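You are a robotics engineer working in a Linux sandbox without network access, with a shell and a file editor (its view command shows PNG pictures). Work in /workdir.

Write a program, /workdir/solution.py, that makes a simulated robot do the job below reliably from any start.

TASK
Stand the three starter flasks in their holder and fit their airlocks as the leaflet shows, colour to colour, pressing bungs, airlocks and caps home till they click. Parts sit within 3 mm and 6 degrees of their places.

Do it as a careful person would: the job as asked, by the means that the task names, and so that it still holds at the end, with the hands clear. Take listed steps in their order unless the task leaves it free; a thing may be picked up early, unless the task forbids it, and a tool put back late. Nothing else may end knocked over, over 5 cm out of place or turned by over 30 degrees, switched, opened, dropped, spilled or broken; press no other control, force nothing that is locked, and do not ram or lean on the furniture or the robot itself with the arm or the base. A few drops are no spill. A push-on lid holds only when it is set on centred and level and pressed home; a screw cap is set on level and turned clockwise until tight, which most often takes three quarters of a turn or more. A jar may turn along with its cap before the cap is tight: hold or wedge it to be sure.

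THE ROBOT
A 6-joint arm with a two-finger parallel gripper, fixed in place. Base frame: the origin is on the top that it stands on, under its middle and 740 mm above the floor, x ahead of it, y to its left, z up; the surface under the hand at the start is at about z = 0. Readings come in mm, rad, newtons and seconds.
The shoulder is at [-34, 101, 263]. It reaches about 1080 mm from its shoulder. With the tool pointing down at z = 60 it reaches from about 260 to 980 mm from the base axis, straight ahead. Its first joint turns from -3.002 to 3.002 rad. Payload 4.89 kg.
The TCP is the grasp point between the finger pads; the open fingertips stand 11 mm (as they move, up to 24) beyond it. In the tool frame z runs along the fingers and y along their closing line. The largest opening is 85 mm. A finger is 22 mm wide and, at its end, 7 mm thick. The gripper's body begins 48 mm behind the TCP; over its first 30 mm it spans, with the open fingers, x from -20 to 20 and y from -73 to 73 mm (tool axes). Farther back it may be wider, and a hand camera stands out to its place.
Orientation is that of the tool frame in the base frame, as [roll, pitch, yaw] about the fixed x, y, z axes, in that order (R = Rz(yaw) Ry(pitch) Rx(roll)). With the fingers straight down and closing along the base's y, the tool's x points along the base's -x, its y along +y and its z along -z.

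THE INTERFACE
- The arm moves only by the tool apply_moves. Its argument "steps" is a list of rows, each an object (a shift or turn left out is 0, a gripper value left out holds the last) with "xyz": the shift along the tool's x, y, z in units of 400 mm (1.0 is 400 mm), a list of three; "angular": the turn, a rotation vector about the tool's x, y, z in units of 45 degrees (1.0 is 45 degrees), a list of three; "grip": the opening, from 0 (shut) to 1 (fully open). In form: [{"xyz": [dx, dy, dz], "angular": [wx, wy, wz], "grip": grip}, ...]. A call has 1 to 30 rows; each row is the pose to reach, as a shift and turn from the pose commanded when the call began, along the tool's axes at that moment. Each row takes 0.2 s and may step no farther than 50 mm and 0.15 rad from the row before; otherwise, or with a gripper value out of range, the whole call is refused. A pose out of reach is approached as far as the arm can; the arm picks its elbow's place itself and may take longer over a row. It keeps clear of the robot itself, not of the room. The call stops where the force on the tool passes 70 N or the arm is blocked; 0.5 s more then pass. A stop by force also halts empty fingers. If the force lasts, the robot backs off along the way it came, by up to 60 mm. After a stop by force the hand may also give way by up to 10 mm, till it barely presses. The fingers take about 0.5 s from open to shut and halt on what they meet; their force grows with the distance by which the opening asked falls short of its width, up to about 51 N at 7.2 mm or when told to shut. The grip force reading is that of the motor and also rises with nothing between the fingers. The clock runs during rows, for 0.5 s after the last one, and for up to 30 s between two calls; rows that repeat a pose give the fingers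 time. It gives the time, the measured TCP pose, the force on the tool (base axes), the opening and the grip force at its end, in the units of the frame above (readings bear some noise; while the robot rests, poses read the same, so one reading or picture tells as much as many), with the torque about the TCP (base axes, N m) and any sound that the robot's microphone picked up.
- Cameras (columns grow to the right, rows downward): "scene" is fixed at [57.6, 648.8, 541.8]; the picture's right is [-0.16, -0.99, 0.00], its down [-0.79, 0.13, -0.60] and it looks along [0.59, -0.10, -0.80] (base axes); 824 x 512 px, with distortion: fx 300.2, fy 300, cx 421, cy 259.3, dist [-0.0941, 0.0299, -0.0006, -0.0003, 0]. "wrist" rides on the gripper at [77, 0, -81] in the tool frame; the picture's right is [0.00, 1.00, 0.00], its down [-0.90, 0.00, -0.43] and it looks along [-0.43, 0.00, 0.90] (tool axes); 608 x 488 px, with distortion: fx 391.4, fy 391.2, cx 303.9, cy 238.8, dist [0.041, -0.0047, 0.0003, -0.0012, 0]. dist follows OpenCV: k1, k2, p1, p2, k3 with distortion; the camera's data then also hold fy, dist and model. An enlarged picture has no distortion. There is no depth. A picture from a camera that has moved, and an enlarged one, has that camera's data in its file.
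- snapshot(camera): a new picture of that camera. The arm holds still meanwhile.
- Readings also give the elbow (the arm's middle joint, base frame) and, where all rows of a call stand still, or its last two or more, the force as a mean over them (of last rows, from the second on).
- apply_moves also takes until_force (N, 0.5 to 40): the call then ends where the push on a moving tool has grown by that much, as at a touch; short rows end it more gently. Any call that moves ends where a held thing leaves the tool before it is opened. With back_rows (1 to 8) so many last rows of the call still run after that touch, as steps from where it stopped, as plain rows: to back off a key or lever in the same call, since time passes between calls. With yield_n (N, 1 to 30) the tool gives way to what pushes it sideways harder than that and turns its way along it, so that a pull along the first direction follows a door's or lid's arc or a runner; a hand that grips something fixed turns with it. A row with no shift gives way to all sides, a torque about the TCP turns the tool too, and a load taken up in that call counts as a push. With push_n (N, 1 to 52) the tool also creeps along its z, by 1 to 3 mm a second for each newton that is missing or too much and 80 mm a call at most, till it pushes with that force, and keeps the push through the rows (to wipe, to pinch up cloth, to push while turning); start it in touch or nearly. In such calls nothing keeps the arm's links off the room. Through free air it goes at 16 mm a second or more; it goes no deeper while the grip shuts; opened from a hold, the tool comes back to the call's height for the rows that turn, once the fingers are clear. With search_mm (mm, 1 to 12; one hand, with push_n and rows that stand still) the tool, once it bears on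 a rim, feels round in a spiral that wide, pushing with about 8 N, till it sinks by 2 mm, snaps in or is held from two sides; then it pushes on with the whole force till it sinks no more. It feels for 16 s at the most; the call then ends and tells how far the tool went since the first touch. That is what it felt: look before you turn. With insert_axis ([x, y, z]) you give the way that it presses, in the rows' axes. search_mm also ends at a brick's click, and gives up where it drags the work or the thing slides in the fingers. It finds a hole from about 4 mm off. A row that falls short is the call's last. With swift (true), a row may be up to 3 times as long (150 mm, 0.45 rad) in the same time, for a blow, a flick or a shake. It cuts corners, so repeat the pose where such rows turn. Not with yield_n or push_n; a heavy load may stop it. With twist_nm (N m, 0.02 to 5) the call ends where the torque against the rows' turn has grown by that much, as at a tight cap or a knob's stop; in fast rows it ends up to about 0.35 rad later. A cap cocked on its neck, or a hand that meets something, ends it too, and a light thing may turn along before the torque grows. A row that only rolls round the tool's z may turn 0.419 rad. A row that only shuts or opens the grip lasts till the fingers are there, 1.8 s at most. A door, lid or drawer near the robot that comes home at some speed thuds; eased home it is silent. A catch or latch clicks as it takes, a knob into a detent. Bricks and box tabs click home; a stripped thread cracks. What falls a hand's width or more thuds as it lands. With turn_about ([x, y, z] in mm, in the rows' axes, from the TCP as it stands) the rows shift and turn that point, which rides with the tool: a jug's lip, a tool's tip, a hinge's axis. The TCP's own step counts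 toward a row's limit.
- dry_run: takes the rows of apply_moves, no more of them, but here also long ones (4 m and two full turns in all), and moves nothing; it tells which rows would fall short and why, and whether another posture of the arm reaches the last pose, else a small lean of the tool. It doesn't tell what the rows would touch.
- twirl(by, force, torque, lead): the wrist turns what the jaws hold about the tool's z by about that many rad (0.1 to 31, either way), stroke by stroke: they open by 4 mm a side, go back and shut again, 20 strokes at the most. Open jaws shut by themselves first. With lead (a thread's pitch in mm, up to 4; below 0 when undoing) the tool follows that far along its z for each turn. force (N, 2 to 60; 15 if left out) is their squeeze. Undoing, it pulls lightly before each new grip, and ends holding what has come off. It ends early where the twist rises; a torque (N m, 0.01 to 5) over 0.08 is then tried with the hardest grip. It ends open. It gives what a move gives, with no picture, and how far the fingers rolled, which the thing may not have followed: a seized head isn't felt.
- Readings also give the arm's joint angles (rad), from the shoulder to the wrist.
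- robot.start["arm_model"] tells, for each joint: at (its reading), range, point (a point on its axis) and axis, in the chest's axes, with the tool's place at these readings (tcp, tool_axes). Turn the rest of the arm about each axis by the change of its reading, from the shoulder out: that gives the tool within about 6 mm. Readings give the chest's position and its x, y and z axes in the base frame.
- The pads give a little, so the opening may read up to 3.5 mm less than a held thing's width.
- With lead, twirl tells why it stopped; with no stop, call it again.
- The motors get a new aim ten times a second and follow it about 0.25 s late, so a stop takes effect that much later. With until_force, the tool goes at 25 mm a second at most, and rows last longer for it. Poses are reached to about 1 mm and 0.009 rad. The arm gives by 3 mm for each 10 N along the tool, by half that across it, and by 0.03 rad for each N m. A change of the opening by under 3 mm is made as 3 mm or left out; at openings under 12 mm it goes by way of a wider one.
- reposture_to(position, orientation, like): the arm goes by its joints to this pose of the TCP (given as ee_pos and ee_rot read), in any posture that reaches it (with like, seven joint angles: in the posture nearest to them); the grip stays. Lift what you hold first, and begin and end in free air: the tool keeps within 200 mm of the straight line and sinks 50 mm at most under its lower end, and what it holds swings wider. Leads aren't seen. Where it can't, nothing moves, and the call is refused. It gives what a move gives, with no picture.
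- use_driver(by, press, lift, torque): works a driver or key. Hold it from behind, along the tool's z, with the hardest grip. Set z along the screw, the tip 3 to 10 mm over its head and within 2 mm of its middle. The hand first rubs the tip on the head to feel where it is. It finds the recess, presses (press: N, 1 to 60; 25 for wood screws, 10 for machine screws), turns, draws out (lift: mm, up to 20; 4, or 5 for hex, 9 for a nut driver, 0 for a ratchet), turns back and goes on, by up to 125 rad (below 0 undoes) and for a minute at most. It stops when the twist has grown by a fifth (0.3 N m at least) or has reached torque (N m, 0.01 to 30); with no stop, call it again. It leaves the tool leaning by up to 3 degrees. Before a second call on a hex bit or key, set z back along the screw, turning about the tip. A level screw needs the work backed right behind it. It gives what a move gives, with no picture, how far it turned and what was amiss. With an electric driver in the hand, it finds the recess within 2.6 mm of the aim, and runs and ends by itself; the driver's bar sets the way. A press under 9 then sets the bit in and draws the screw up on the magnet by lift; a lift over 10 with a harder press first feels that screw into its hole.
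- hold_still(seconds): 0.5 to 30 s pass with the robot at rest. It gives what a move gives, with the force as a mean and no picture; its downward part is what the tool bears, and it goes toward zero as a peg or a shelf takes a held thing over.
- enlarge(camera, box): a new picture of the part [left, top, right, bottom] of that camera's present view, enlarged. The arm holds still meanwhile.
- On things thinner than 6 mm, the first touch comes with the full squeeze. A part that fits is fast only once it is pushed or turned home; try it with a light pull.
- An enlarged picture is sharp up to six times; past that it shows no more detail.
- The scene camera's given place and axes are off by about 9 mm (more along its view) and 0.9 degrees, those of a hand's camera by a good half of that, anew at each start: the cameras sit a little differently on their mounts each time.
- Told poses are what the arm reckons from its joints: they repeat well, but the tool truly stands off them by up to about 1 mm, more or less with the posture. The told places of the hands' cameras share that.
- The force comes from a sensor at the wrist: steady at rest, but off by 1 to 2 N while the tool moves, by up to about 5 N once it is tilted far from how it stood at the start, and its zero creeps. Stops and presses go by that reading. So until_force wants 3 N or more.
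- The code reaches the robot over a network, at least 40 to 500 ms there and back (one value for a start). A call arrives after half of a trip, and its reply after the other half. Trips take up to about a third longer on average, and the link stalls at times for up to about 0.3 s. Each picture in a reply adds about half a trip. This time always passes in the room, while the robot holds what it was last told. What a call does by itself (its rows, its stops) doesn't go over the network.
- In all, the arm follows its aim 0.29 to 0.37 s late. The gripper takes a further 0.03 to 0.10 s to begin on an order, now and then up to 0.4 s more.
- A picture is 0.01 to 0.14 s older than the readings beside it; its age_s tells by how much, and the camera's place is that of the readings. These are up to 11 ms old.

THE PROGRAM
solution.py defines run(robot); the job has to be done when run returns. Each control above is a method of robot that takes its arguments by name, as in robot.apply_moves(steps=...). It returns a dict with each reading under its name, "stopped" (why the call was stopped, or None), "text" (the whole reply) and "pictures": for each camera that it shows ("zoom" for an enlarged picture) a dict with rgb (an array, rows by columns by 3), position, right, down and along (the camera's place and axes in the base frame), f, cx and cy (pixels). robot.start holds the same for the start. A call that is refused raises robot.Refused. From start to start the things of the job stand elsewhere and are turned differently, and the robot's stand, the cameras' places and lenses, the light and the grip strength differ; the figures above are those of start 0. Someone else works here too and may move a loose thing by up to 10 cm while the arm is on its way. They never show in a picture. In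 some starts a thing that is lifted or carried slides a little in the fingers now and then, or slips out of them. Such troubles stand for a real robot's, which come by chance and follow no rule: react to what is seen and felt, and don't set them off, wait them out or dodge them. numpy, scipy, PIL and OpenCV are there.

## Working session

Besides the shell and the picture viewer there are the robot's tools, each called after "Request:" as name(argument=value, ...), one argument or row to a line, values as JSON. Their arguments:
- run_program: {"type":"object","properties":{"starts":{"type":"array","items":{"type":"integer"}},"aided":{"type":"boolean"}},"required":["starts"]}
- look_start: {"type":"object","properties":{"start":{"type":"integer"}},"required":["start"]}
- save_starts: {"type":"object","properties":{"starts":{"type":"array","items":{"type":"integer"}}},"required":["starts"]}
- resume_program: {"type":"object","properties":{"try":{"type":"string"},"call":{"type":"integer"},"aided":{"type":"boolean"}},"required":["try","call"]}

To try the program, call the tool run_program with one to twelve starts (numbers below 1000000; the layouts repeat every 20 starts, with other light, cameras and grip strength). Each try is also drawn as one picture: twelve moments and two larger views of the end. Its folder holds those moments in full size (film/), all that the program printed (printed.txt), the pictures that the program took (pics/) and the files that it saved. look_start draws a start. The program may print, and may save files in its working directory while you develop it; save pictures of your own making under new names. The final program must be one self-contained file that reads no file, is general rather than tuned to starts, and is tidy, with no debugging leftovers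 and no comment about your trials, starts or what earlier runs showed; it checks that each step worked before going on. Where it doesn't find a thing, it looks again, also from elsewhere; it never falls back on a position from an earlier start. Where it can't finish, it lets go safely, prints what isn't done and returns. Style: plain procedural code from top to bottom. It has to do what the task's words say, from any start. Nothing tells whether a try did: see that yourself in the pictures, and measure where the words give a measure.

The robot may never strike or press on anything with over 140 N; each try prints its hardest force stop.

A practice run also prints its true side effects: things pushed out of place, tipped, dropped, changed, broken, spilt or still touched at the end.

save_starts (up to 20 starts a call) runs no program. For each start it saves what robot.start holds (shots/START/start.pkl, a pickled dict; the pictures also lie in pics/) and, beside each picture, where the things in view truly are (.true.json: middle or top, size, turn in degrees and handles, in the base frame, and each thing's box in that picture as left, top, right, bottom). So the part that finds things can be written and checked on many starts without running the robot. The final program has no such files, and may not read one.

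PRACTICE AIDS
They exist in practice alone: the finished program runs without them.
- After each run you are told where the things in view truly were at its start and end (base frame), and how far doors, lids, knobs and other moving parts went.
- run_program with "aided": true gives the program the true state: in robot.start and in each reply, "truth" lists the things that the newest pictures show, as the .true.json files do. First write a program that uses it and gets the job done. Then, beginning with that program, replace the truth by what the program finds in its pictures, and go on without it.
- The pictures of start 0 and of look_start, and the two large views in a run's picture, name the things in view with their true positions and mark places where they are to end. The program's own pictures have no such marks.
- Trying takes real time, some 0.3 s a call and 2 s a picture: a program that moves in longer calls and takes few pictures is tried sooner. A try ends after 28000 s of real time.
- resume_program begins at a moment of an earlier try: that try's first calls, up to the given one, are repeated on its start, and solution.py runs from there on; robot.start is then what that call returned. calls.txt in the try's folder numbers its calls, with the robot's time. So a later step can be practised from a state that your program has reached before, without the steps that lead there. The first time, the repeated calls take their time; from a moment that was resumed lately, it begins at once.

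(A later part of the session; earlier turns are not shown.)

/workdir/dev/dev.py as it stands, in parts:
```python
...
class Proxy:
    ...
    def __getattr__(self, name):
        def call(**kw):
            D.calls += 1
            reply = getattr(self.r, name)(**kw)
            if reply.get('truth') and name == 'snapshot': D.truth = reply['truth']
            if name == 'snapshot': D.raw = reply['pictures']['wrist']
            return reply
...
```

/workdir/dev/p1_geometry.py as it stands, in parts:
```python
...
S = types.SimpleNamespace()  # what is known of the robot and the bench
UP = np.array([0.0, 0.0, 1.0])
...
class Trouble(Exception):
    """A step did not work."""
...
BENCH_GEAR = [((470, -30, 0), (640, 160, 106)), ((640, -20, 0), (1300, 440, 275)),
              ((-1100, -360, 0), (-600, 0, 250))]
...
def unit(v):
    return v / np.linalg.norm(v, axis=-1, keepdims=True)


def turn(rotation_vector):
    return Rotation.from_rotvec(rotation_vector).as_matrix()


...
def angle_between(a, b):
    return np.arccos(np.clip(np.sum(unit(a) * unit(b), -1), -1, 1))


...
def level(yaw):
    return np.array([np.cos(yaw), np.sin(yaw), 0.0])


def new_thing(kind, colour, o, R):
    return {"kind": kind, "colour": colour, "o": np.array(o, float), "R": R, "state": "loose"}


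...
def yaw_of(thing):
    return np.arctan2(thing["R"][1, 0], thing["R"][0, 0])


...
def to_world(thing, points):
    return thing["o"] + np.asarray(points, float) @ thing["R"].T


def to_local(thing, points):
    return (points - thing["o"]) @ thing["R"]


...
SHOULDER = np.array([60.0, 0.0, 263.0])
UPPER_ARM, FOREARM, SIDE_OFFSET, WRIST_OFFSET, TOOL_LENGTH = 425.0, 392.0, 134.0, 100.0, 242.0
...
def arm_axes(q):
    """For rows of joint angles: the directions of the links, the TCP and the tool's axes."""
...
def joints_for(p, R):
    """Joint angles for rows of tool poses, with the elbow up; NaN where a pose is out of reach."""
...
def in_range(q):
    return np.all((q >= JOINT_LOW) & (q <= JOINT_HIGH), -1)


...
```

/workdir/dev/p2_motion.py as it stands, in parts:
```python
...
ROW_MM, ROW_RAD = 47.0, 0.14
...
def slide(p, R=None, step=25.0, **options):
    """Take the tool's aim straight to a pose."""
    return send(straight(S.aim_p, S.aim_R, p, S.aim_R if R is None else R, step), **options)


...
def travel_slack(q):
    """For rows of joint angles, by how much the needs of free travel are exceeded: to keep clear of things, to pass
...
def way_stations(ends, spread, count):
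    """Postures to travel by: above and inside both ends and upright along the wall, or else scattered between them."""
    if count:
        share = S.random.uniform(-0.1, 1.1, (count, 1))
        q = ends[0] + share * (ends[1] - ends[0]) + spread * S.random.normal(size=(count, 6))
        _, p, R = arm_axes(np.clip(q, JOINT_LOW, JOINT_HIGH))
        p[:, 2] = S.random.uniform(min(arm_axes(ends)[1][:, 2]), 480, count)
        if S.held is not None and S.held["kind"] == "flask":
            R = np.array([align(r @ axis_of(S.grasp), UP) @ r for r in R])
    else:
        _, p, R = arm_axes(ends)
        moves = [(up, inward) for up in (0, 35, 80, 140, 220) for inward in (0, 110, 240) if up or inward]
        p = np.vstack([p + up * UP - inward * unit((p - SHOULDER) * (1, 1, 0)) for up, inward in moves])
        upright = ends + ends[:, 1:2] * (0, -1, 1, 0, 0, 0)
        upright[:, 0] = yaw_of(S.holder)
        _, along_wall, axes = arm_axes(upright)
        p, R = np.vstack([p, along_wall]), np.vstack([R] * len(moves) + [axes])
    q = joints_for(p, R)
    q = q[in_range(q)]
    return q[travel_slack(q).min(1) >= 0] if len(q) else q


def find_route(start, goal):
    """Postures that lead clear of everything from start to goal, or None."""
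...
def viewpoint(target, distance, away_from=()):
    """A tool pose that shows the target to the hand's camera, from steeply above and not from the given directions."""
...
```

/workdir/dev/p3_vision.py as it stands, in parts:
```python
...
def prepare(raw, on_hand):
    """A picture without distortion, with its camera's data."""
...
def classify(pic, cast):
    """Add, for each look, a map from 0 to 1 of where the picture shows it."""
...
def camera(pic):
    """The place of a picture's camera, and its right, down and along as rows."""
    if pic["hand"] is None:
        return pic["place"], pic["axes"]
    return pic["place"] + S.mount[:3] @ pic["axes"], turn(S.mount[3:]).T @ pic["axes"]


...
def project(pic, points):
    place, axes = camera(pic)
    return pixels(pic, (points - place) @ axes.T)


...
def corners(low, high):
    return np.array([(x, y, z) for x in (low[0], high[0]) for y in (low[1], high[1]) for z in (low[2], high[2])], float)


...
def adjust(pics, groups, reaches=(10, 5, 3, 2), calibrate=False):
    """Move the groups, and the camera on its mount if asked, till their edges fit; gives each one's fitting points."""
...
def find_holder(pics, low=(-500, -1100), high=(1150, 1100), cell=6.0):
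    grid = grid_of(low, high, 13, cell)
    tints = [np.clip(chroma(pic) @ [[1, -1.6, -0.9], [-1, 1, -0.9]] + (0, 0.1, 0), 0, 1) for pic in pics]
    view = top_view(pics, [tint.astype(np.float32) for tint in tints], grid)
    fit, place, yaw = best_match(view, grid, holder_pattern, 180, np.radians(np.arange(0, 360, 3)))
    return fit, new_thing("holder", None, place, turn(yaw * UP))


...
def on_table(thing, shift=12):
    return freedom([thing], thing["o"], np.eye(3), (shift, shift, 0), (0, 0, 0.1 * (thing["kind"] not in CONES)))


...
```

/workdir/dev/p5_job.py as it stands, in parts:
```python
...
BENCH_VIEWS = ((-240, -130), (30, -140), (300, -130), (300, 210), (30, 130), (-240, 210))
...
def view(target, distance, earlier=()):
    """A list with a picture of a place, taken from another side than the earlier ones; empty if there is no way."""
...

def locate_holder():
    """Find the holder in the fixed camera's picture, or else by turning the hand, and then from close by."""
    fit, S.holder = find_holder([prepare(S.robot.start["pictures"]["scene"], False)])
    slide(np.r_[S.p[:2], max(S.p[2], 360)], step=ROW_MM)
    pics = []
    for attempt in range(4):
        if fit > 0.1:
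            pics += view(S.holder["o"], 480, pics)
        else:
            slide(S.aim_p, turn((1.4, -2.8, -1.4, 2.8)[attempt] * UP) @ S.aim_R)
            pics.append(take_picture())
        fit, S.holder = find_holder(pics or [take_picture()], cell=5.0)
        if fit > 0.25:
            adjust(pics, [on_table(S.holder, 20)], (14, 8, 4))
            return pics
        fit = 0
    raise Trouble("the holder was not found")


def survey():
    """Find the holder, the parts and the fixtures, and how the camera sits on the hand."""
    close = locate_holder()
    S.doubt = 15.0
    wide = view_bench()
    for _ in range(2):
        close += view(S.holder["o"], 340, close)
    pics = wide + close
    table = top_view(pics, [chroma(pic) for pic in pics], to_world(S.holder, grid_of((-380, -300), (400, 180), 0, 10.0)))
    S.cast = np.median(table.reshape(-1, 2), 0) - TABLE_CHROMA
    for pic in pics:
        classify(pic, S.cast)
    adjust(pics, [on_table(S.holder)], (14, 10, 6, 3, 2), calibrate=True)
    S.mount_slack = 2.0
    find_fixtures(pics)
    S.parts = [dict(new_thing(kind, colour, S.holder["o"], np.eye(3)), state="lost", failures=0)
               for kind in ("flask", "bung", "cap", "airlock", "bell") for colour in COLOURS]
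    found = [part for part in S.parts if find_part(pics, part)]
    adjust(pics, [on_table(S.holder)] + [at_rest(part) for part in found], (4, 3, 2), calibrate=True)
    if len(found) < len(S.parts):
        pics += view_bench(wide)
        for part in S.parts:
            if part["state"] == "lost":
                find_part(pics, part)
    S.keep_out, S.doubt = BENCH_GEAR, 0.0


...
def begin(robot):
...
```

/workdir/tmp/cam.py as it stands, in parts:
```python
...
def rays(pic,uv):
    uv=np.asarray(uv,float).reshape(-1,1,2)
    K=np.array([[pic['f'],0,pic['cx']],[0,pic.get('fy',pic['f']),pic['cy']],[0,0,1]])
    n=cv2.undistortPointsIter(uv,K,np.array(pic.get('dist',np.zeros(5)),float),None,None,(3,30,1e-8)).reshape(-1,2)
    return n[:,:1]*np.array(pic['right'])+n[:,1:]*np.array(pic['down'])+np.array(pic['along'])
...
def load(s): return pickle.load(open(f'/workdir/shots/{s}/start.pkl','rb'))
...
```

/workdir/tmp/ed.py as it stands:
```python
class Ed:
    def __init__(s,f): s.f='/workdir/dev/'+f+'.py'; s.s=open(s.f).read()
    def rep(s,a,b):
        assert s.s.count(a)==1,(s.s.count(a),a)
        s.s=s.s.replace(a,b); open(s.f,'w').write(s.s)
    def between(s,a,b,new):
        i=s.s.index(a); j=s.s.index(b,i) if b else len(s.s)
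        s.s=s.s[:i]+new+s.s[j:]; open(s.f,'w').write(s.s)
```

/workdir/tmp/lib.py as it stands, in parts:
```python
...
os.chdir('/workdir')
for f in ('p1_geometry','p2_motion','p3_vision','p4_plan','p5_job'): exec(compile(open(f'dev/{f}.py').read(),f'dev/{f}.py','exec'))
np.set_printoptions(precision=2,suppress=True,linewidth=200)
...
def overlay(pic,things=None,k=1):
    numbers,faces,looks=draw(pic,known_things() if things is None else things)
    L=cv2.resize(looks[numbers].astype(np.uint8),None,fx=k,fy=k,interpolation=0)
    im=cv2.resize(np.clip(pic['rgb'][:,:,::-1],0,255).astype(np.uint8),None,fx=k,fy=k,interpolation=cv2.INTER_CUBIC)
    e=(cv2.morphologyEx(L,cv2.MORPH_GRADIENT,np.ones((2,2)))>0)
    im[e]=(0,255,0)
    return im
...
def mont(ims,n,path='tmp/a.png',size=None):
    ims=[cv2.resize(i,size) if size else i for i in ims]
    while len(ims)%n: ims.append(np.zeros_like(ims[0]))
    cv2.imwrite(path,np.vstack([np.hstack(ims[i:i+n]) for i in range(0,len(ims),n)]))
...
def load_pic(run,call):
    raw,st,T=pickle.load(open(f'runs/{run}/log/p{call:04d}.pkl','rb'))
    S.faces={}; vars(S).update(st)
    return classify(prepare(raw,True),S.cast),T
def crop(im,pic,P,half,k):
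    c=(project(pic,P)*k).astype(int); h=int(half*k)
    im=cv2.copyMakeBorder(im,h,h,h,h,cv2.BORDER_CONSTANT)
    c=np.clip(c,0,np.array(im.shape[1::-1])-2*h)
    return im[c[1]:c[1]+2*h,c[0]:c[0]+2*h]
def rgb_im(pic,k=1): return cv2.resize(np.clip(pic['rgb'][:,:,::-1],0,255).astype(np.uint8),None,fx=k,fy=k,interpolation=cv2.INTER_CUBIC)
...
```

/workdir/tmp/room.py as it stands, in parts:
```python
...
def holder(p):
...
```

View /workdir/tmp/a.png

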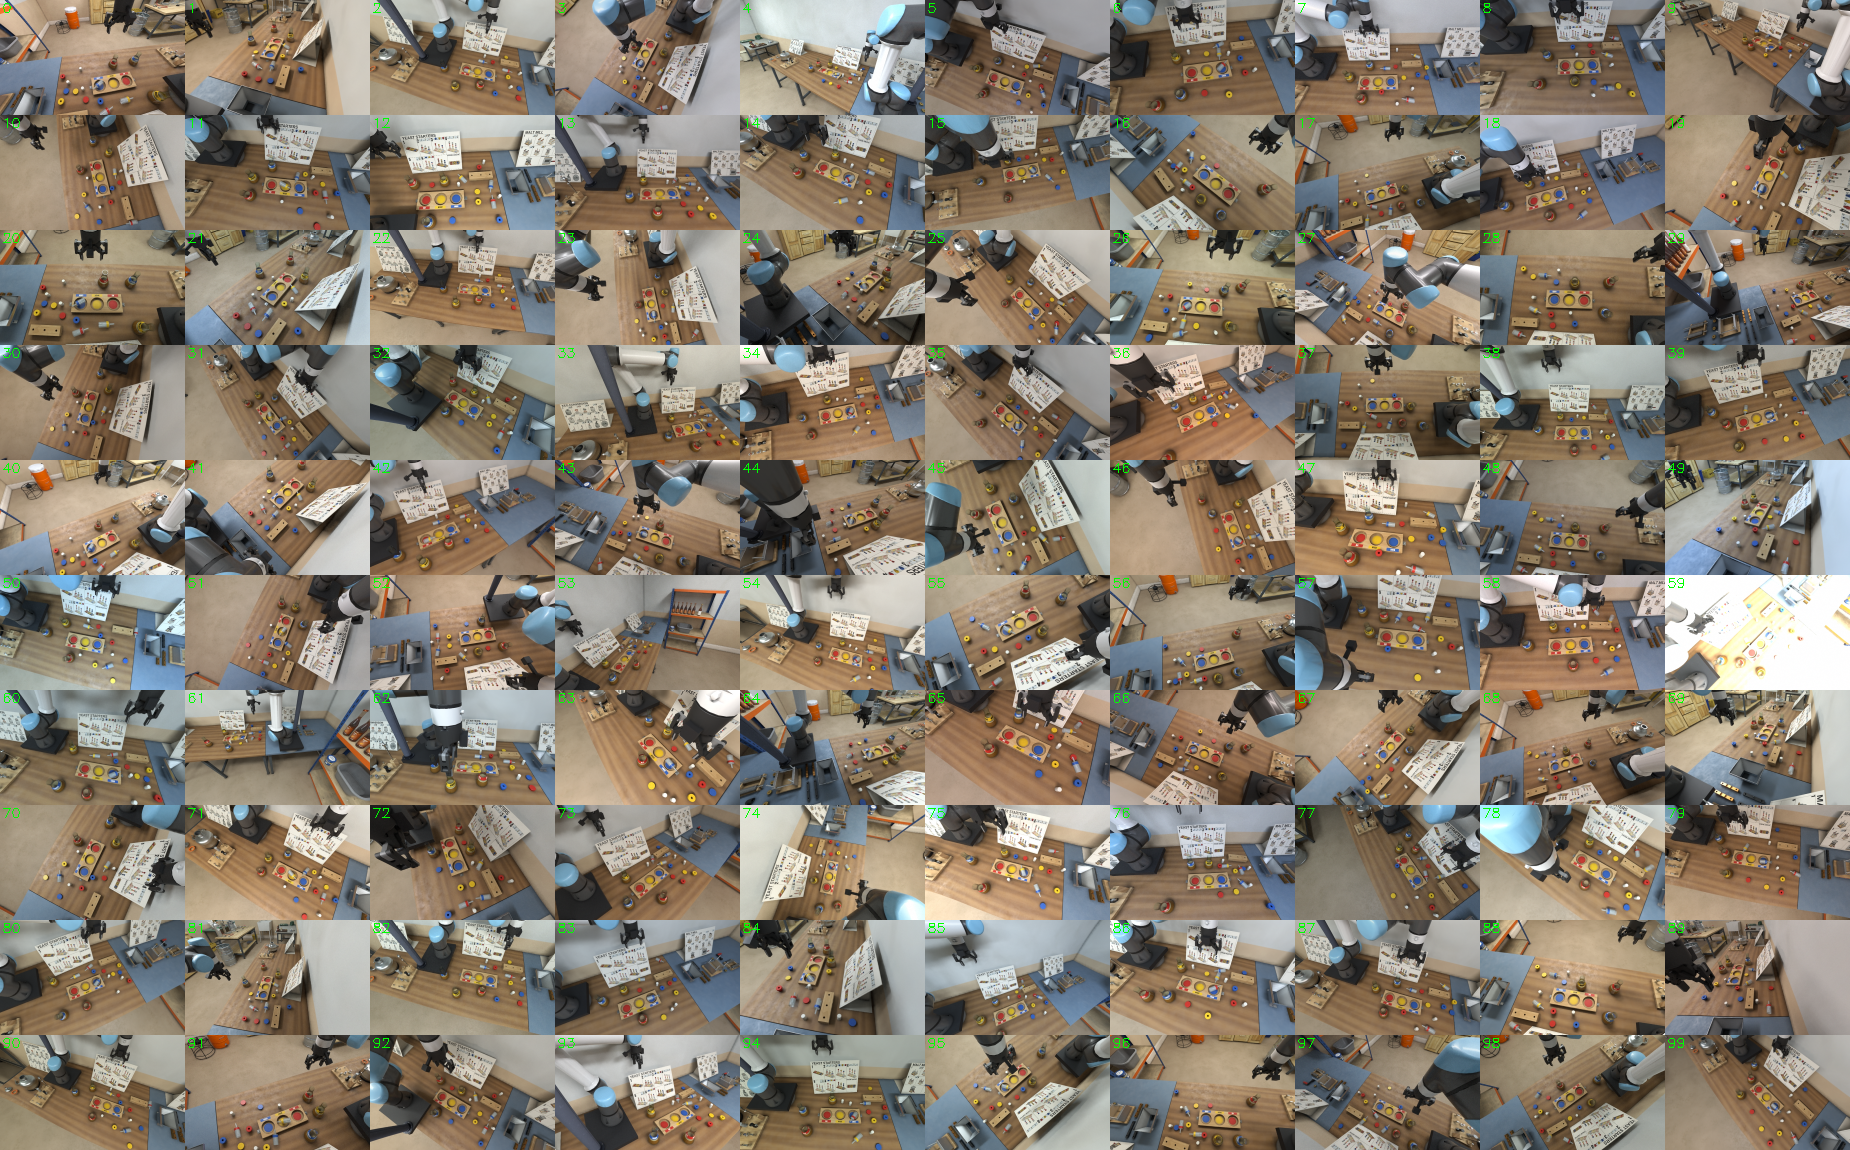

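View /workdir/tmp/b.png

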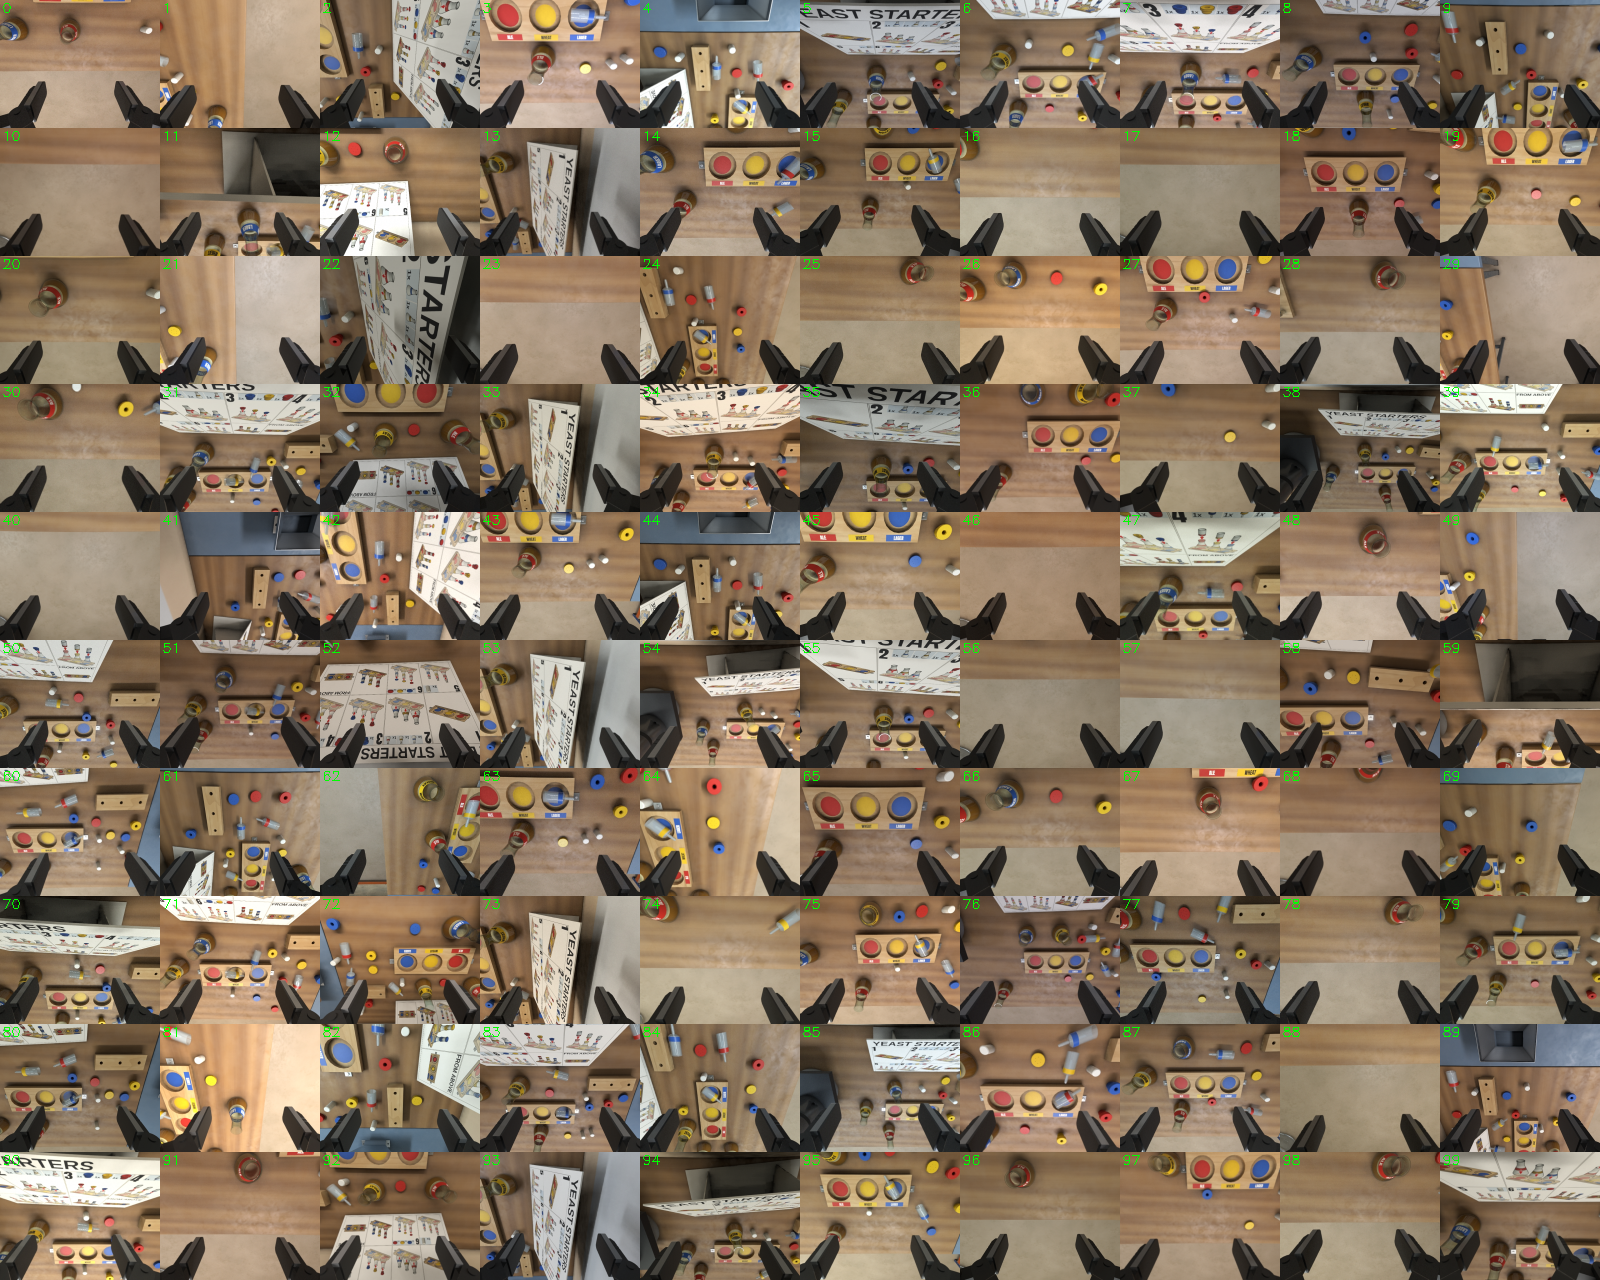

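```bash
cd /workdir; python - <<'E'
exec(open('tmp/ed.py').read())
e=Ed('p5_job')
e.between("def locate_holder():","def survey():",'''def locate_holder():
    """Find the holder from afar, with either camera and from ever higher up, and then from close by."""
    for attempt in range(6):
        name = ("scene", "wrist")[attempt % 2]
        slide(np.r_[S.p[:2], max(S.p[2], 360 + 20 * attempt)], step=ROW_MM)
        far = classify(prepare(S.robot.snapshot(camera=name)["pictures"][name], name == "wrist"), S.cast)
        fit, S.holder = find_holder([far])
        if fit > 0.1:
            adjust([far], [on_table(S.holder)], (4, 3, 2))
            close = view(S.holder["o"], 480) or view(S.holder["o"], 360)
            fit, S.holder = find_holder(close or [far], cell=5.0)
            if fit > 0.25:
                adjust(close or [far], [on_table(S.holder, 20)], (14, 8, 4) if close else (4, 3, 2))
                return close
    raise Trouble("the holder was not found")


''')
e=Ed('dev')
e.rep("if name == 'snapshot': D.raw = reply['pictures']['wrist']","if name == 'snapshot': D.raw = reply['pictures'].get('wrist')\n            if 'leant' in reply.get('text', ''): say(0, '  LEANT', D.calls, [l for l in reply['text'].split('\\n') if 'leant' in l])")
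E
cat > tmp/t34.py <<'E'
# planning-only survey from the scene picture
exec(open('/workdir/tmp/lib.py').read())
from multiprocessing import Pool
H=pickle.load(open('tmp/holders.pkl','rb'))
class R0:
    Refused=Exception
def one(n):
    cv2.setNumThreads(1)
    r=R0(); r.start=pickle.load(open(f'shots/{n}/start.pkl','rb')); begin(r)
    far=classify(prepare(r.start['pictures']['scene'],False),S.cast)
    fit,S.holder=find_holder([far]); adjust([far], [on_table(S.holder)], (4, 3, 2))
    xy,yaw=H[n%20]; yaw=np.round(yaw/(np.pi/2))*np.pi/2
    if n%20==4: xy=np.array([760,-255])
    true=new_thing('holder',None,np.r_[xy[:2],0],turn(yaw*UP))
    out=f"{n} fit {fit:.2f} d{np.linalg.norm(S.holder['o']-true['o']):.0f} a{np.degrees(angle_between(S.holder['R'][:,0],level(yaw))):.1f}"
    gaps=[]
    def gap(q): gaps.append((440-55-to_local(true, SHOULDER + (UPPER_ARM, 0, 188, 0) @ arm_axes(q)[0])[:,1]).min())
    S.aim_p=np.r_[S.p[:2], max(S.p[2], 360)]; S.p=S.aim_p
    q=joints_for(S.aim_p,S.aim_R); gap(q[None])
    if not in_range(q): out+=' RANGE'+str(q)
    def go(t,d,away=()):
        try: p,R=viewpoint(t,d,away)
        except Trouble: return 'NOVIEW'
        route=find_route(joints_for(S.aim_p,S.aim_R),joints_for(p,R))
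        if route is None: return 'NOROUTE'
        for a,b in zip(route,route[1:]): gap(np.linspace(a,b,30))
        S.aim_p=S.p=p; S.aim_R=S.R=R
        c=p+R@S.camera_place
        return f'{len(route)}/{np.degrees(angle_between(c-t,UP)):.0f}'
    out+=' '+go(S.holder['o'],480)
    S.doubt=15; S.holder=true
    for x,y in BENCH_VIEWS: out+=' '+go(to_world(S.holder,(x,y,0)),480)
    out+=' '+go(S.holder['o'],340)+f' gap {min(gaps):.0f}'
    return out if 'NO' in out or 'RANGE' in out or min(gaps)<11 or fit<0.35 or np.linalg.norm(S.holder['o']-true['o'])>30 else None
with Pool(2) as p:
    for r in p.map(one,list(map(int,sys.argv[1:])) or range(100)):
        if r: print(r)
E
time python tmp/t34.py
```

```text
4 fit 0.34 d15 a0.1 2/4 2/14 2/4 2/4 2/4 2/4 2/24 2/4 gap 616
13 fit 0.63 d1 a0.7 3/4 2/24 2/14 2/34 2/4 2/14 3/4 3/4 gap 8
24 fit 0.27 d25 a0.2 2/4 2/14 2/4 2/4 2/4 2/4 2/24 2/4 gap 616
33 fit 0.59 d8 a0.4 3/4 2/24 2/14 2/34 2/4 2/14 3/4 3/4 gap 8
35 fit 0.56 d13 a0.0 3/4 2/14 2/4 2/14 2/4 2/14 2/24 2/4 gap 8
53 fit 0.55 d4 a0.8 3/4 2/24 2/14 2/34 2/4 2/14 3/4 3/4 gap 8
55 fit 0.45 d13 a0.6 3/4 2/14 2/4 2/14 2/4 2/14 2/24 2/4 gap 5
59 fit 0.16 d4 a0.9 2/4 2/14 2/4 2/14 2/4 2/14 2/24 2/4 gap 46
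69 fit 0.29 d61 a0.1 2/14 2/14 2/4 2/4 2/4 2/4 2/24 2/4 gap 669
73 fit 0.66 d10 a0.0 3/4 2/24 2/14 2/34 2/4 2/14 3/4 3/4 gap 8
93 fit 0.61 d27 a0.5 NOROUTE 3/34 2/14 2/34 2/4 2/14 3/4 3/4 gap 8
real	1m55.092s
user	3m26.332s
sys	0m1.779s
```

```bash
cd /workdir; cat > tmp/t35.py <<'E'
exec(open('/workdir/tmp/lib.py').read())
class R0: Refused=Exception
r=R0(); r.start=pickle.load(open(f'shots/93/start.pkl','rb')); begin(r)
far=classify(prepare(r.start['pictures']['scene'],False),S.cast)
fit,S.holder=find_holder([far]); adjust([far], [on_table(S.holder)], (4, 3, 2)); print(S.holder['o'],yaw_of(S.holder))
S.aim_p=np.r_[S.p[:2], max(S.p[2], 360)]; S.p=S.aim_p
q0=joints_for(S.aim_p,S.aim_R); p,R=viewpoint(S.holder['o'],480); q1=joints_for(p,R)
ends=np.array([q0,q1]); print(ends,travel_slack(ends))
up=ends + ends[:, 1:2] * (0, -1, 1, 0, 0, 0); up[:,0]=yaw_of(S.holder); print(up,travel_slack(up), to_local(S.holder,arm_axes(up)[1]))
E
python tmp/t35.py
```

```text
[ 469.29 -199.14   -0.  ] -0.00928851909116118
[[ 0.1  -0.45  2.13  1.69  1.57  0.1 ]
 [-1.39  0.21  1.66  1.24  1.11  0.55]] [[-44.81 301.96   0.    21.87]
 [ 10.01 266.44   0.   242.97]]
[[-0.01  0.    1.68  1.69  1.57  0.1 ]
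 [-0.01  0.    1.87  1.24  1.11  0.55]] [[-13.16 344.09   0.     1.  ]
 [-95.89 276.18   0.     1.  ]] [[ 78.86 329.14 402.14]
 [-83.84 437.07 337.42]]
```

```bash
cd /workdir; python - <<'E'
exec(open('tmp/ed.py').read())
e=Ed('p2_motion')
e.rep("    return q[travel_slack(q).min(1) >= 0] if len(q) else q","    return q[np.all(travel_slack(q) >= np.minimum(travel_slack(ends).min(0), 0), 1)] if len(q) else q")
E
python tmp/t34.py 93 13 33 53 73 35 55; grep -v '^    ' runs/043_start30/full.txt | grep -v "plan" | cut -c1-200 | head -70; grep -v "^END\|^cpu" runs/043_start30/printed.txt
```

```text
93 fit 0.61 d27 a0.5 4/24 2/4 2/24 2/44 3/4 2/14 2/24 2/4 gap 8
13 fit 0.63 d1 a0.7 3/4 2/24 2/14 2/34 2/4 2/14 3/4 3/4 gap 8
33 fit 0.59 d8 a0.4 3/4 2/24 2/14 2/34 2/4 2/14 3/4 3/4 gap 8
53 fit 0.55 d4 a0.8 3/4 2/24 2/14 2/34 2/4 2/14 3/4 3/4 gap 8
73 fit 0.66 d10 a0.0 3/4 2/24 2/14 2/34 2/4 2/14 3/4 3/4 gap 8
35 fit 0.56 d13 a0.0 3/4 2/14 2/4 2/14 2/4 2/14 2/24 2/4 gap 8
55 fit 0.45 d13 a0.6 3/4 2/14 2/4 2/14 2/4 2/14 2/24 2/4 gap 5
survey [143.  540.3  -0. ] [-4.8  1.7  1.1] [-0.5 -0.  -0.2] ['leaflet', 'stand'] lost []
  RECOVER blue flask 19 [ 61.2 619.4 218.3] 85.3
  SEARCH blue flask 19
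  RECOVER blue flask 23 [164.6 232.2 233.9] 85.3
  SEARCH blue flask 23
  RECOVER blue flask 27 [271.4 150.7 197.8] 85.3
  SEARCH blue flask 27
  RECOVER blue flask 31 [175.  254.9 225.9] 85.3
== fit yellow flask yellow call 31 t 85.1 cpu 38
  look 33: moved 0.4 [yellow flask est [ 12.2 327.5  70. ] tilt 0.0 err [ 0.2  0.5 -0. ] true tilt 0 z [0.0, 140.0]]
  load 39: shift [ 0.5 -0.2 -1.1] turn [0.1 0.3 0. ] [yellow flask est [137.1 546.3 124.9] tilt 4.4 err [0.1 0.3 0.9] true tilt 5 z [50.0, 198.0]]
  settled 48 height 1.23
  done NO CLICK [yellow flask est [141.3 543.5  77.9] tilt 3.3 err [ 0.3  0.5 -1.1] true tilt 5 z [4.0, 153.0]]
== fit red flask red call 52 t 130.6 cpu 40
  look 54: moved 0.6 [red flask est [303.4 442.5  70. ] tilt 0.0 err [-0.6 -0.5  0. ] true tilt 0 z [0.0, 140.0]]
  load 60: shift [ 0.1 -0.1 -0. ] turn [-0.2 -0.1 -0. ] [red flask est [143.9 431.9 122.3] tilt 0.4 err [ 0.9 -0.1  0.3] true tilt 0 z [52.0, 193.0]]
  settled 69 height -1.48
  done NO CLICK [red flask est [143.8 431.2  76.3] tilt 0.5 err [-0.2  0.2  0.3] true tilt 0 z [6.0, 146.0]]
== fit yellow bung yellow call 73 t 172.5 cpu 42
  look 75: moved 0.8 [yellow bung est [313.8 660.9  16. ] tilt 0.0 err [ 0.8 -0.1 -0. ] true tilt 0 z [0.0, 32.0]]
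  RECOVER yellow bung 79 [314.  661.5  44.3] 56.4
  SEARCH yellow bung 80
== fit yellow bung yellow call 84 t 194.8 cpu 44
  look 86: moved 0.6 [yellow bung est [275.3 592.7  16. ] tilt 0.0 err [ 0.3 -0.3  0. ] true tilt 0 z [0.0, 32.0]]
  load 92: shift [ 1.2 -0.  -1.5] turn [ 0.  -0.1 -0.1] [yellow bung est [137.4 549.  191.1] tilt 3.2 err [-0.6  0.   1.1] true tilt 3 z [172.0, 207.0]] [yellow flask est [140.8 542.9  78. ] tilt 3.3 
  done clicked [yellow bung est [138.7 547.3 143.8] tilt 3.9 err [-0.3 -0.7 -0.2] true tilt 4 z [127.0, 162.0]]
== fit red bung red call 107 t 235.8 cpu 46
  look 109: moved 0.5 [red bung est [105.6 768.3  16. ] tilt 0.0 err [ 0.6 -0.7  0. ] true tilt 0 z [0.0, 32.0]]
  load 115: shift [ 0.4 -0.1 -0.7] turn [ 0.1 -0.   0. ] [red bung est [143.1 430.1 189.1] tilt 0.9 err [0.1 0.1 0.1] true tilt 0 z [173.0, 205.0]] [red flask est [143.4 431.1  76.3] tilt 0.5 err [-0.
  done clicked [red bung est [144.  431.4 142.3] tilt 0.1 err [-0.  -0.6  0.3] true tilt 0 z [126.0, 158.0]]
== fit yellow airlock yellow call 125 t 268.8 cpu 48
  look 127: moved 1.0 [yellow airlock est [  2.4 537.8  17. ] tilt 90.0 err [0.4 0.8 0. ] true tilt 90 z [0.0, 34.0]]
  load 133: shift [ 0.6 -0.  -0.7] turn [-0.   0.2  0.1] [yellow airlock est [136.4 551.  223.7] tilt 4.1 err [ 1.4 -0.  -1.3] true tilt 4 z [176.0, 274.0]] [yellow bung est [140.1 547.8 143.8] tilt 3
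  done clicked [yellow airlock est [138.5 549.5 178.6] tilt 4.0 err [ 2.5 -0.5 -0.4] true tilt 4 z [131.0, 228.0]]
  RECOVER red airlock 139 [220.  533.2 197.7] 52.0
  SEARCH red airlock 139
  RECOVER red airlock 143 [-71.3 899.1 228. ] 52.0
  SEARCH red airlock 143
  RECOVER red airlock 147 [109.1 926.7 198.5] 52.0
  SEARCH red airlock 147
  RECOVER red airlock 151 [109.6 927.  198.9] 52.0
== fit bell yellow call 151 t 330.0 cpu 59
  look 153: moved 0.5 [bell est [202.6 786.1  21. ] tilt 0.0 err [0.6 0.1 0. ] true tilt 0 z [0.0, 42.0]]
  load 159: shift [ 0.6  0.2 -0.5] turn [ 0.1 -0.  -0. ] [bell est [137.1 552.9 261.9] tilt 3.9 err [ 0.1 -0.1 -0.1] true tilt 4 z [240.0, 284.0]] [yellow airlock est [136.5 549.3 178.6] tilt 4.2 err 
  done NO CLICK [bell est [136.1 549.7 186.6] tilt 4.2 err [ 1.1 -0.3 -0.4] true tilt 4 z [165.0, 209.0]]
== fit yellow cap yellow call 165 t 358.1 cpu 61
  look 167: moved 0.8 [yellow cap est [408.1 826.4   6. ] tilt 0.0 err [ 0.1 -0.6  0. ] true tilt 0 z [0.0, 12.0]]
  load 173: shift [ 0.3  0.1 -0.5] turn [-0. -0. -0.] [yellow cap est [131.9 554.3 269.5] tilt 4.4 err [-0.1 -0.7  0.5] true tilt 4 z [261.0, 277.0]] [yellow airlock est [136.3 549.3 178.6] tilt 4.4 e
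  done clicked [yellow cap est [133.8 551.3 222.6] tilt 4.3 err [-0.2 -0.7 -0.4] true tilt 4 z [215.0, 231.0]]
END red tilt 0 [6.0, 146.0] centre in holder [-0.3 -1.1 76. ] est [ 0.  -1.5 76.3]
END yellow tilt 4 [5.0, 152.0] centre in holder [ 2.7  2.  78. ] est [ 3.8  1.1 78.1]
END blue tilt 0 [0.0, 140.0] centre in holder [-471.3    8.7   70. ] est [-471.1    8.8   70. ]
cpu 62
blue flask: there is no room to take it
blue flask: there is no room to take it
blue flask: there is no room to take it
blue flask: there is no room to take it
yellow bung: the fingers did not take it
red airlock: there is no room to take it
red airlock: there is no room to take it
red airlock: there is no room to take it
red airlock: there is no room to take it
Not done: red flask, blue flask, blue bung, red airlock, blue airlock, red bell, blue bell, red cap, blue cap
```

View /workdir/runs/043_start30/film.png

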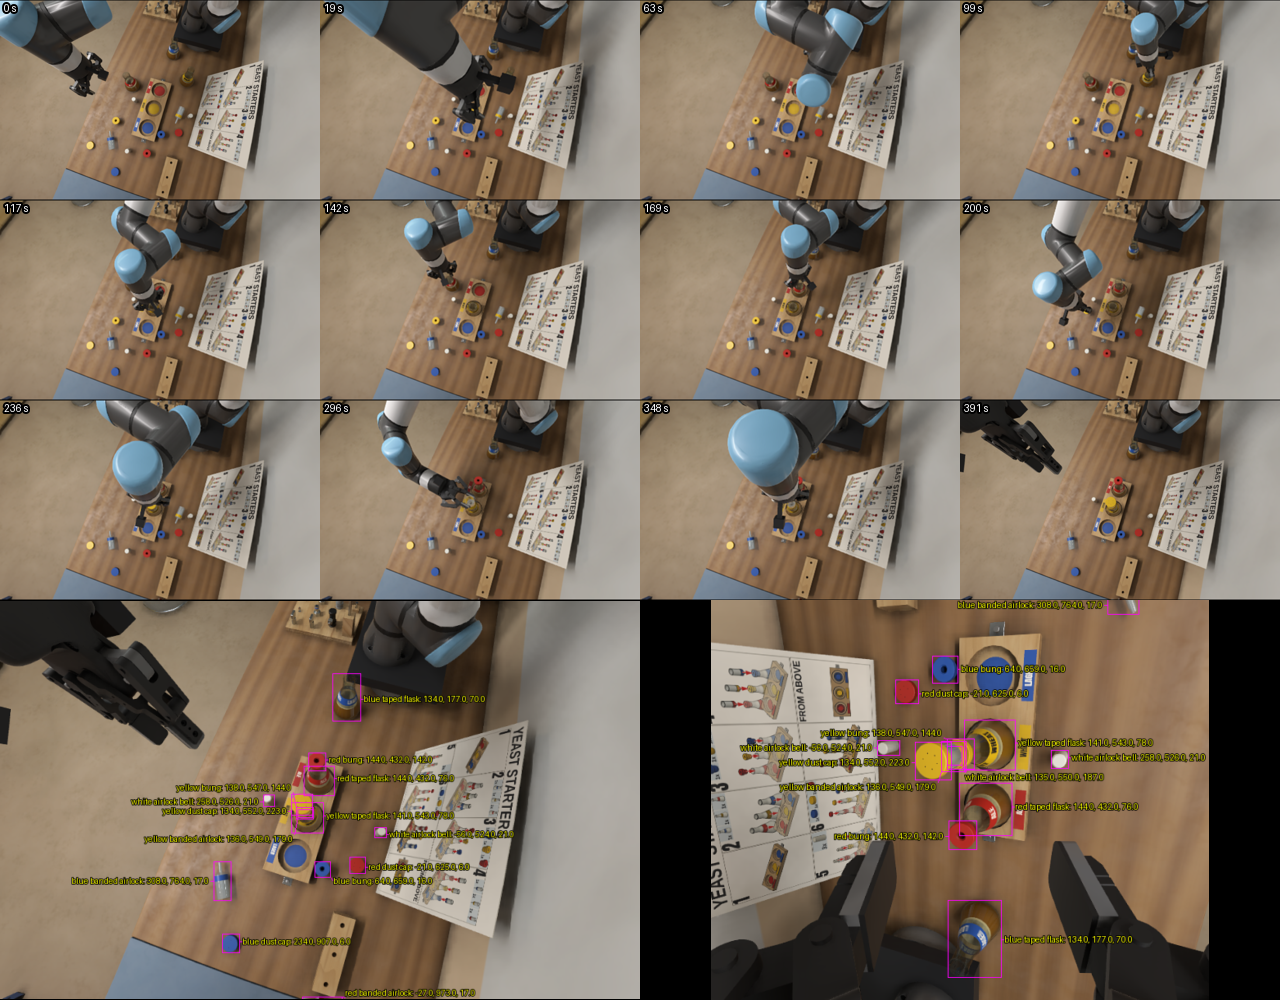

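```bash
cd /workdir; ls runs/043_start30/log | tr '\n' ' '; cat > tmp/t36.py <<'E'
exec(open('/workdir/tmp/lib.py').read())
def box(im,pic,low,high,k,col=(0,255,0),frame=None):
    c=corners(low,high)
    if frame is not None: c=to_world(frame,c)
    place,axes=camera(pic)
    for i in range(8):
        for j in range(i):
            if bin(i^j).count('1')==1:
                P=np.linspace(c[i],c[j],40); P=P[((P-place)@axes.T)[:,2]>30]
                if len(P)>1: cv2.polylines(im,[np.clip(project(pic,P)*k,-1e4,1e4).astype(np.int32)],False,col,1)
if __name__=='__main__':
  ims=[]
  for c in map(int,sys.argv[2:]):
    pic,T=load_pic(sys.argv[1],c)
    pic['rgb']=255*(np.clip(pic['rgb'],0,255)/255)**0.6
    im=overlay(pic)
    box(im,pic,(-135,-215,0),(155,147,102),1,(255,0,255))
    for lo,hi in BENCH_GEAR: box(im,pic,lo,hi,1,(255,255,0),S.holder)
    ims.append(im)
  mont(ims,3)
E
python tmp/t36.py 043_start30 21 23 25 27 29 31 141 143 145
```

```text
c0031.pkl c0052.pkl c0073.pkl c0084.pkl c0107.pkl c0125.pkl c0151.pkl c0165.pkl p0003.pkl p0005.pkl p0007.pkl p0009.pkl p0011.pkl p0013.pkl p0015.pkl p0017.pkl p0019.pkl p0021.pkl p0023.pkl p0025.pkl p0027.pkl p0029.pkl p0031.pkl p0033.pkl p0039.pkl p0052.pkl p0054.pkl p0060.pkl p0073.pkl p0075.pkl p0082.pkl p0084.pkl p0086.pkl p0092.pkl p0107.pkl p0109.pkl p0115.pkl p0125.pkl p0127.pkl p0133.pkl p0139.pkl p0141.pkl p0143.pkl p0145.pkl p0147.pkl p0149.pkl p0151.pkl p0153.pkl p0159.pkl p0165.pkl p0167.pkl p0173.pkl p0179.pkl p0181.pkl 
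```

View /workdir/tmp/a.png

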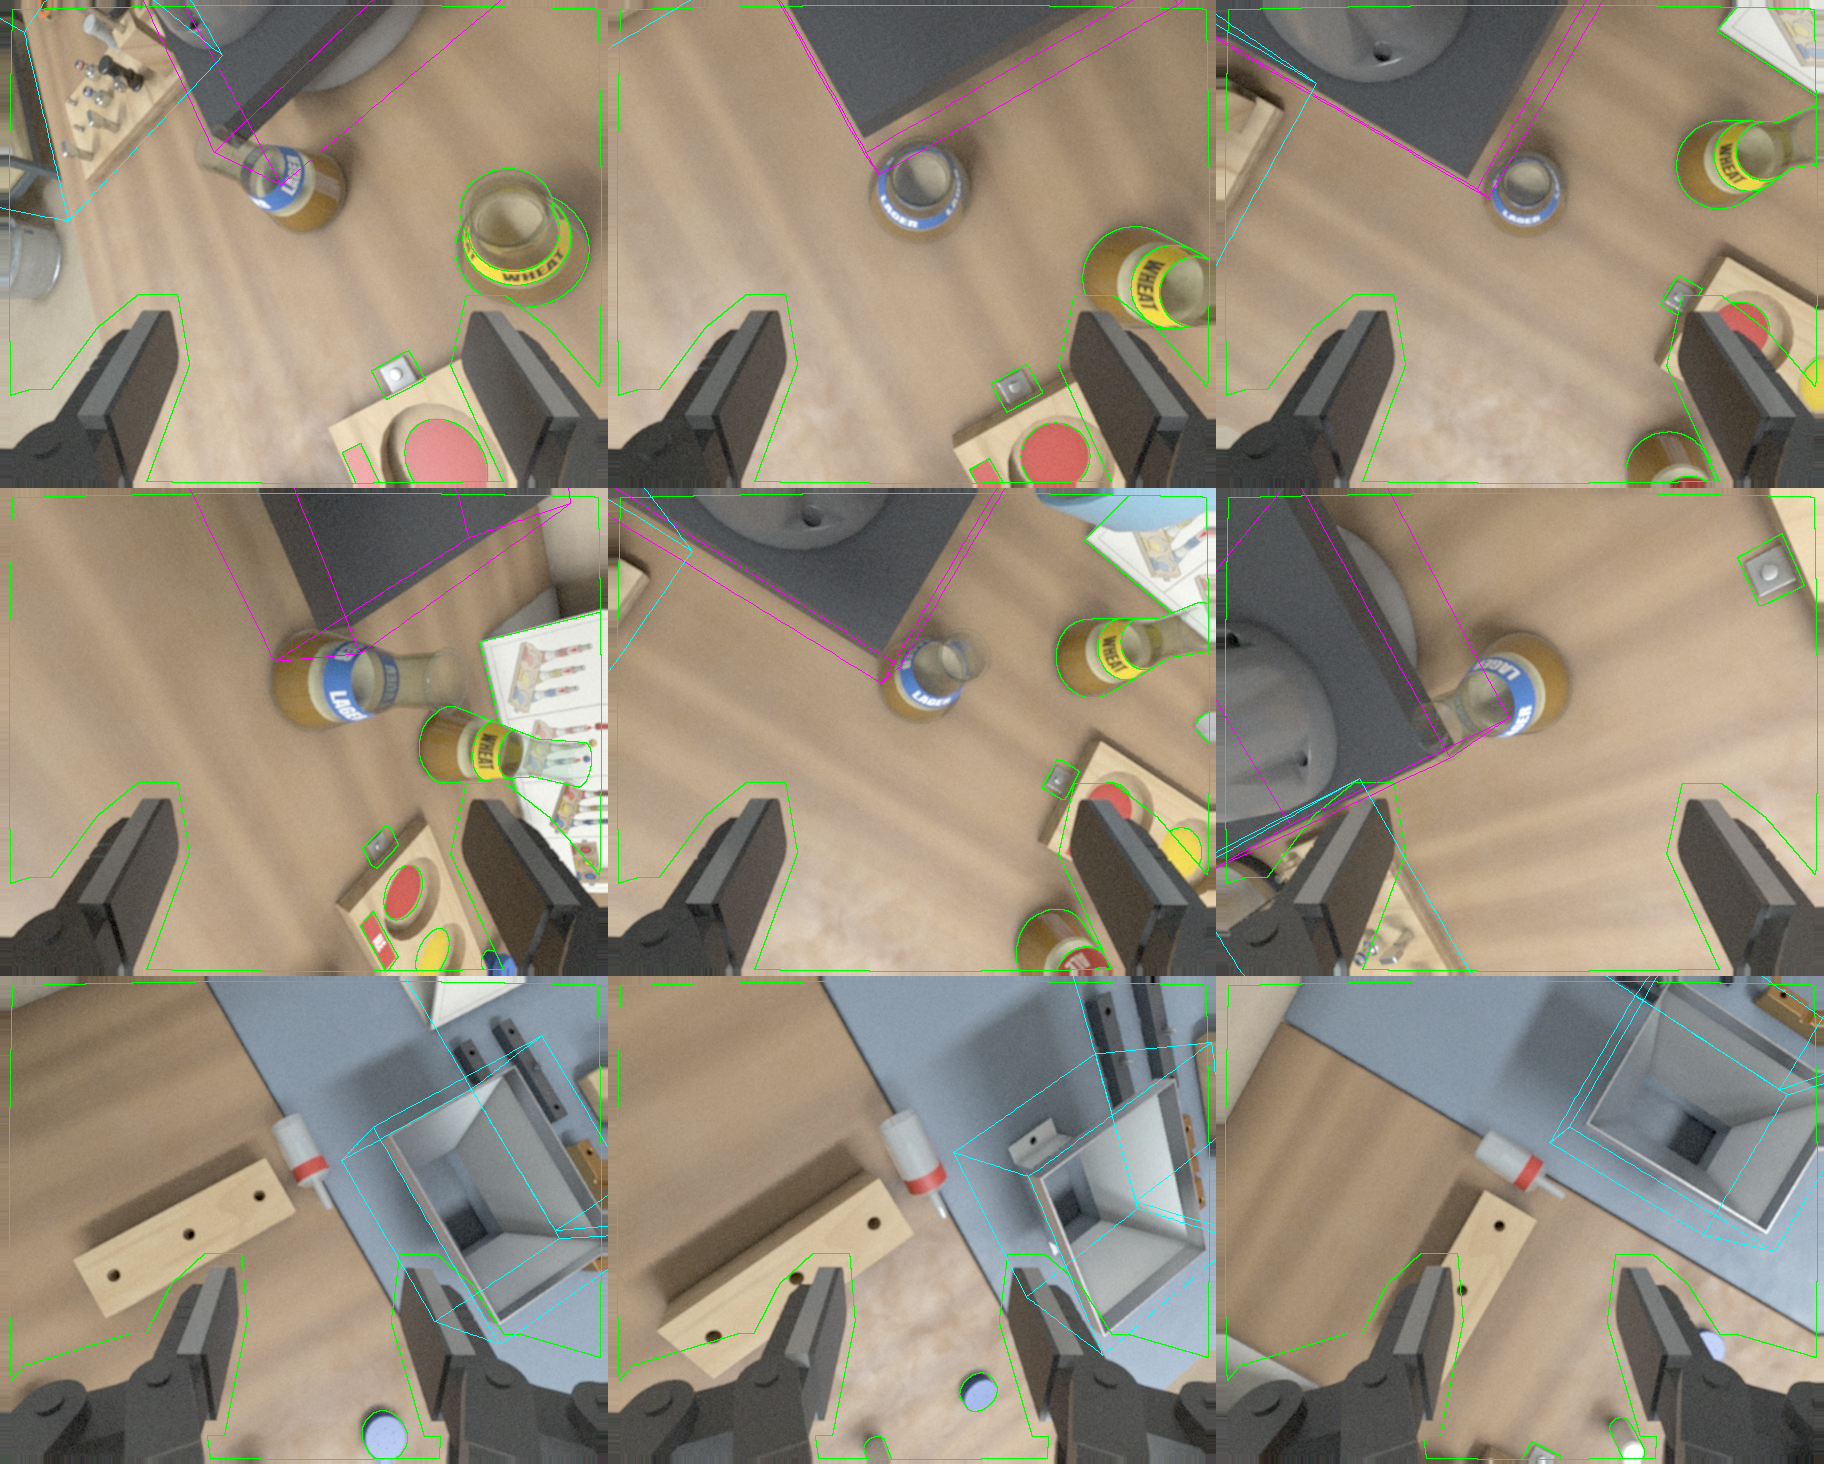

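```bash
cd /workdir; cat > tmp/t37.py <<'E'
exec(open('/workdir/tmp/lib.py').read())
def tri(obs):
    A=np.zeros((3,3)); b=np.zeros(3); rays=[]
    for run,c,px in obs:
        pic,T=load_pic(run,c); place,axes=camera(pic)
        d=unit(np.r_[(np.array(px)-pic['centre'])/pic['f'],1]@axes); M=np.eye(3)-np.outer(d,d); A+=M; b+=M@place; rays.append((M,place))
    P=np.linalg.solve(A,b); return P,[np.linalg.norm(M@(P-pl)).round(1) for M,pl in rays]
r='043_start30'
print(tri([(r,23,(256,137)),(r,25,(251,177)),(r,27,(354,137)),(r,29,(276,162)),(r,31,(219,267))]))
print(tri([(r,21,(238,147)),(r,27,(320,140)),(r,31,(236,258))]))
ims=[]
for c in (21,27,31):
    pic,T=load_pic(r,c); pic['rgb']=255*(np.clip(pic['rgb'],0,255)/255)**0.5
    ims.append(crop(rgb_im(pic,3),pic,np.array([148,132,90.]),100,3))
mont(ims,3)
E
python tmp/t37.py
```

```text
(array([149.52, 133.41,  96.75]), [np.float64(3.6), np.float64(1.9), np.float64(2.7), np.float64(2.5), np.float64(0.7)])
(array([149.94, 128.35,  67.71]), [np.float64(1.0), np.float64(0.3), np.float64(1.1)])
```

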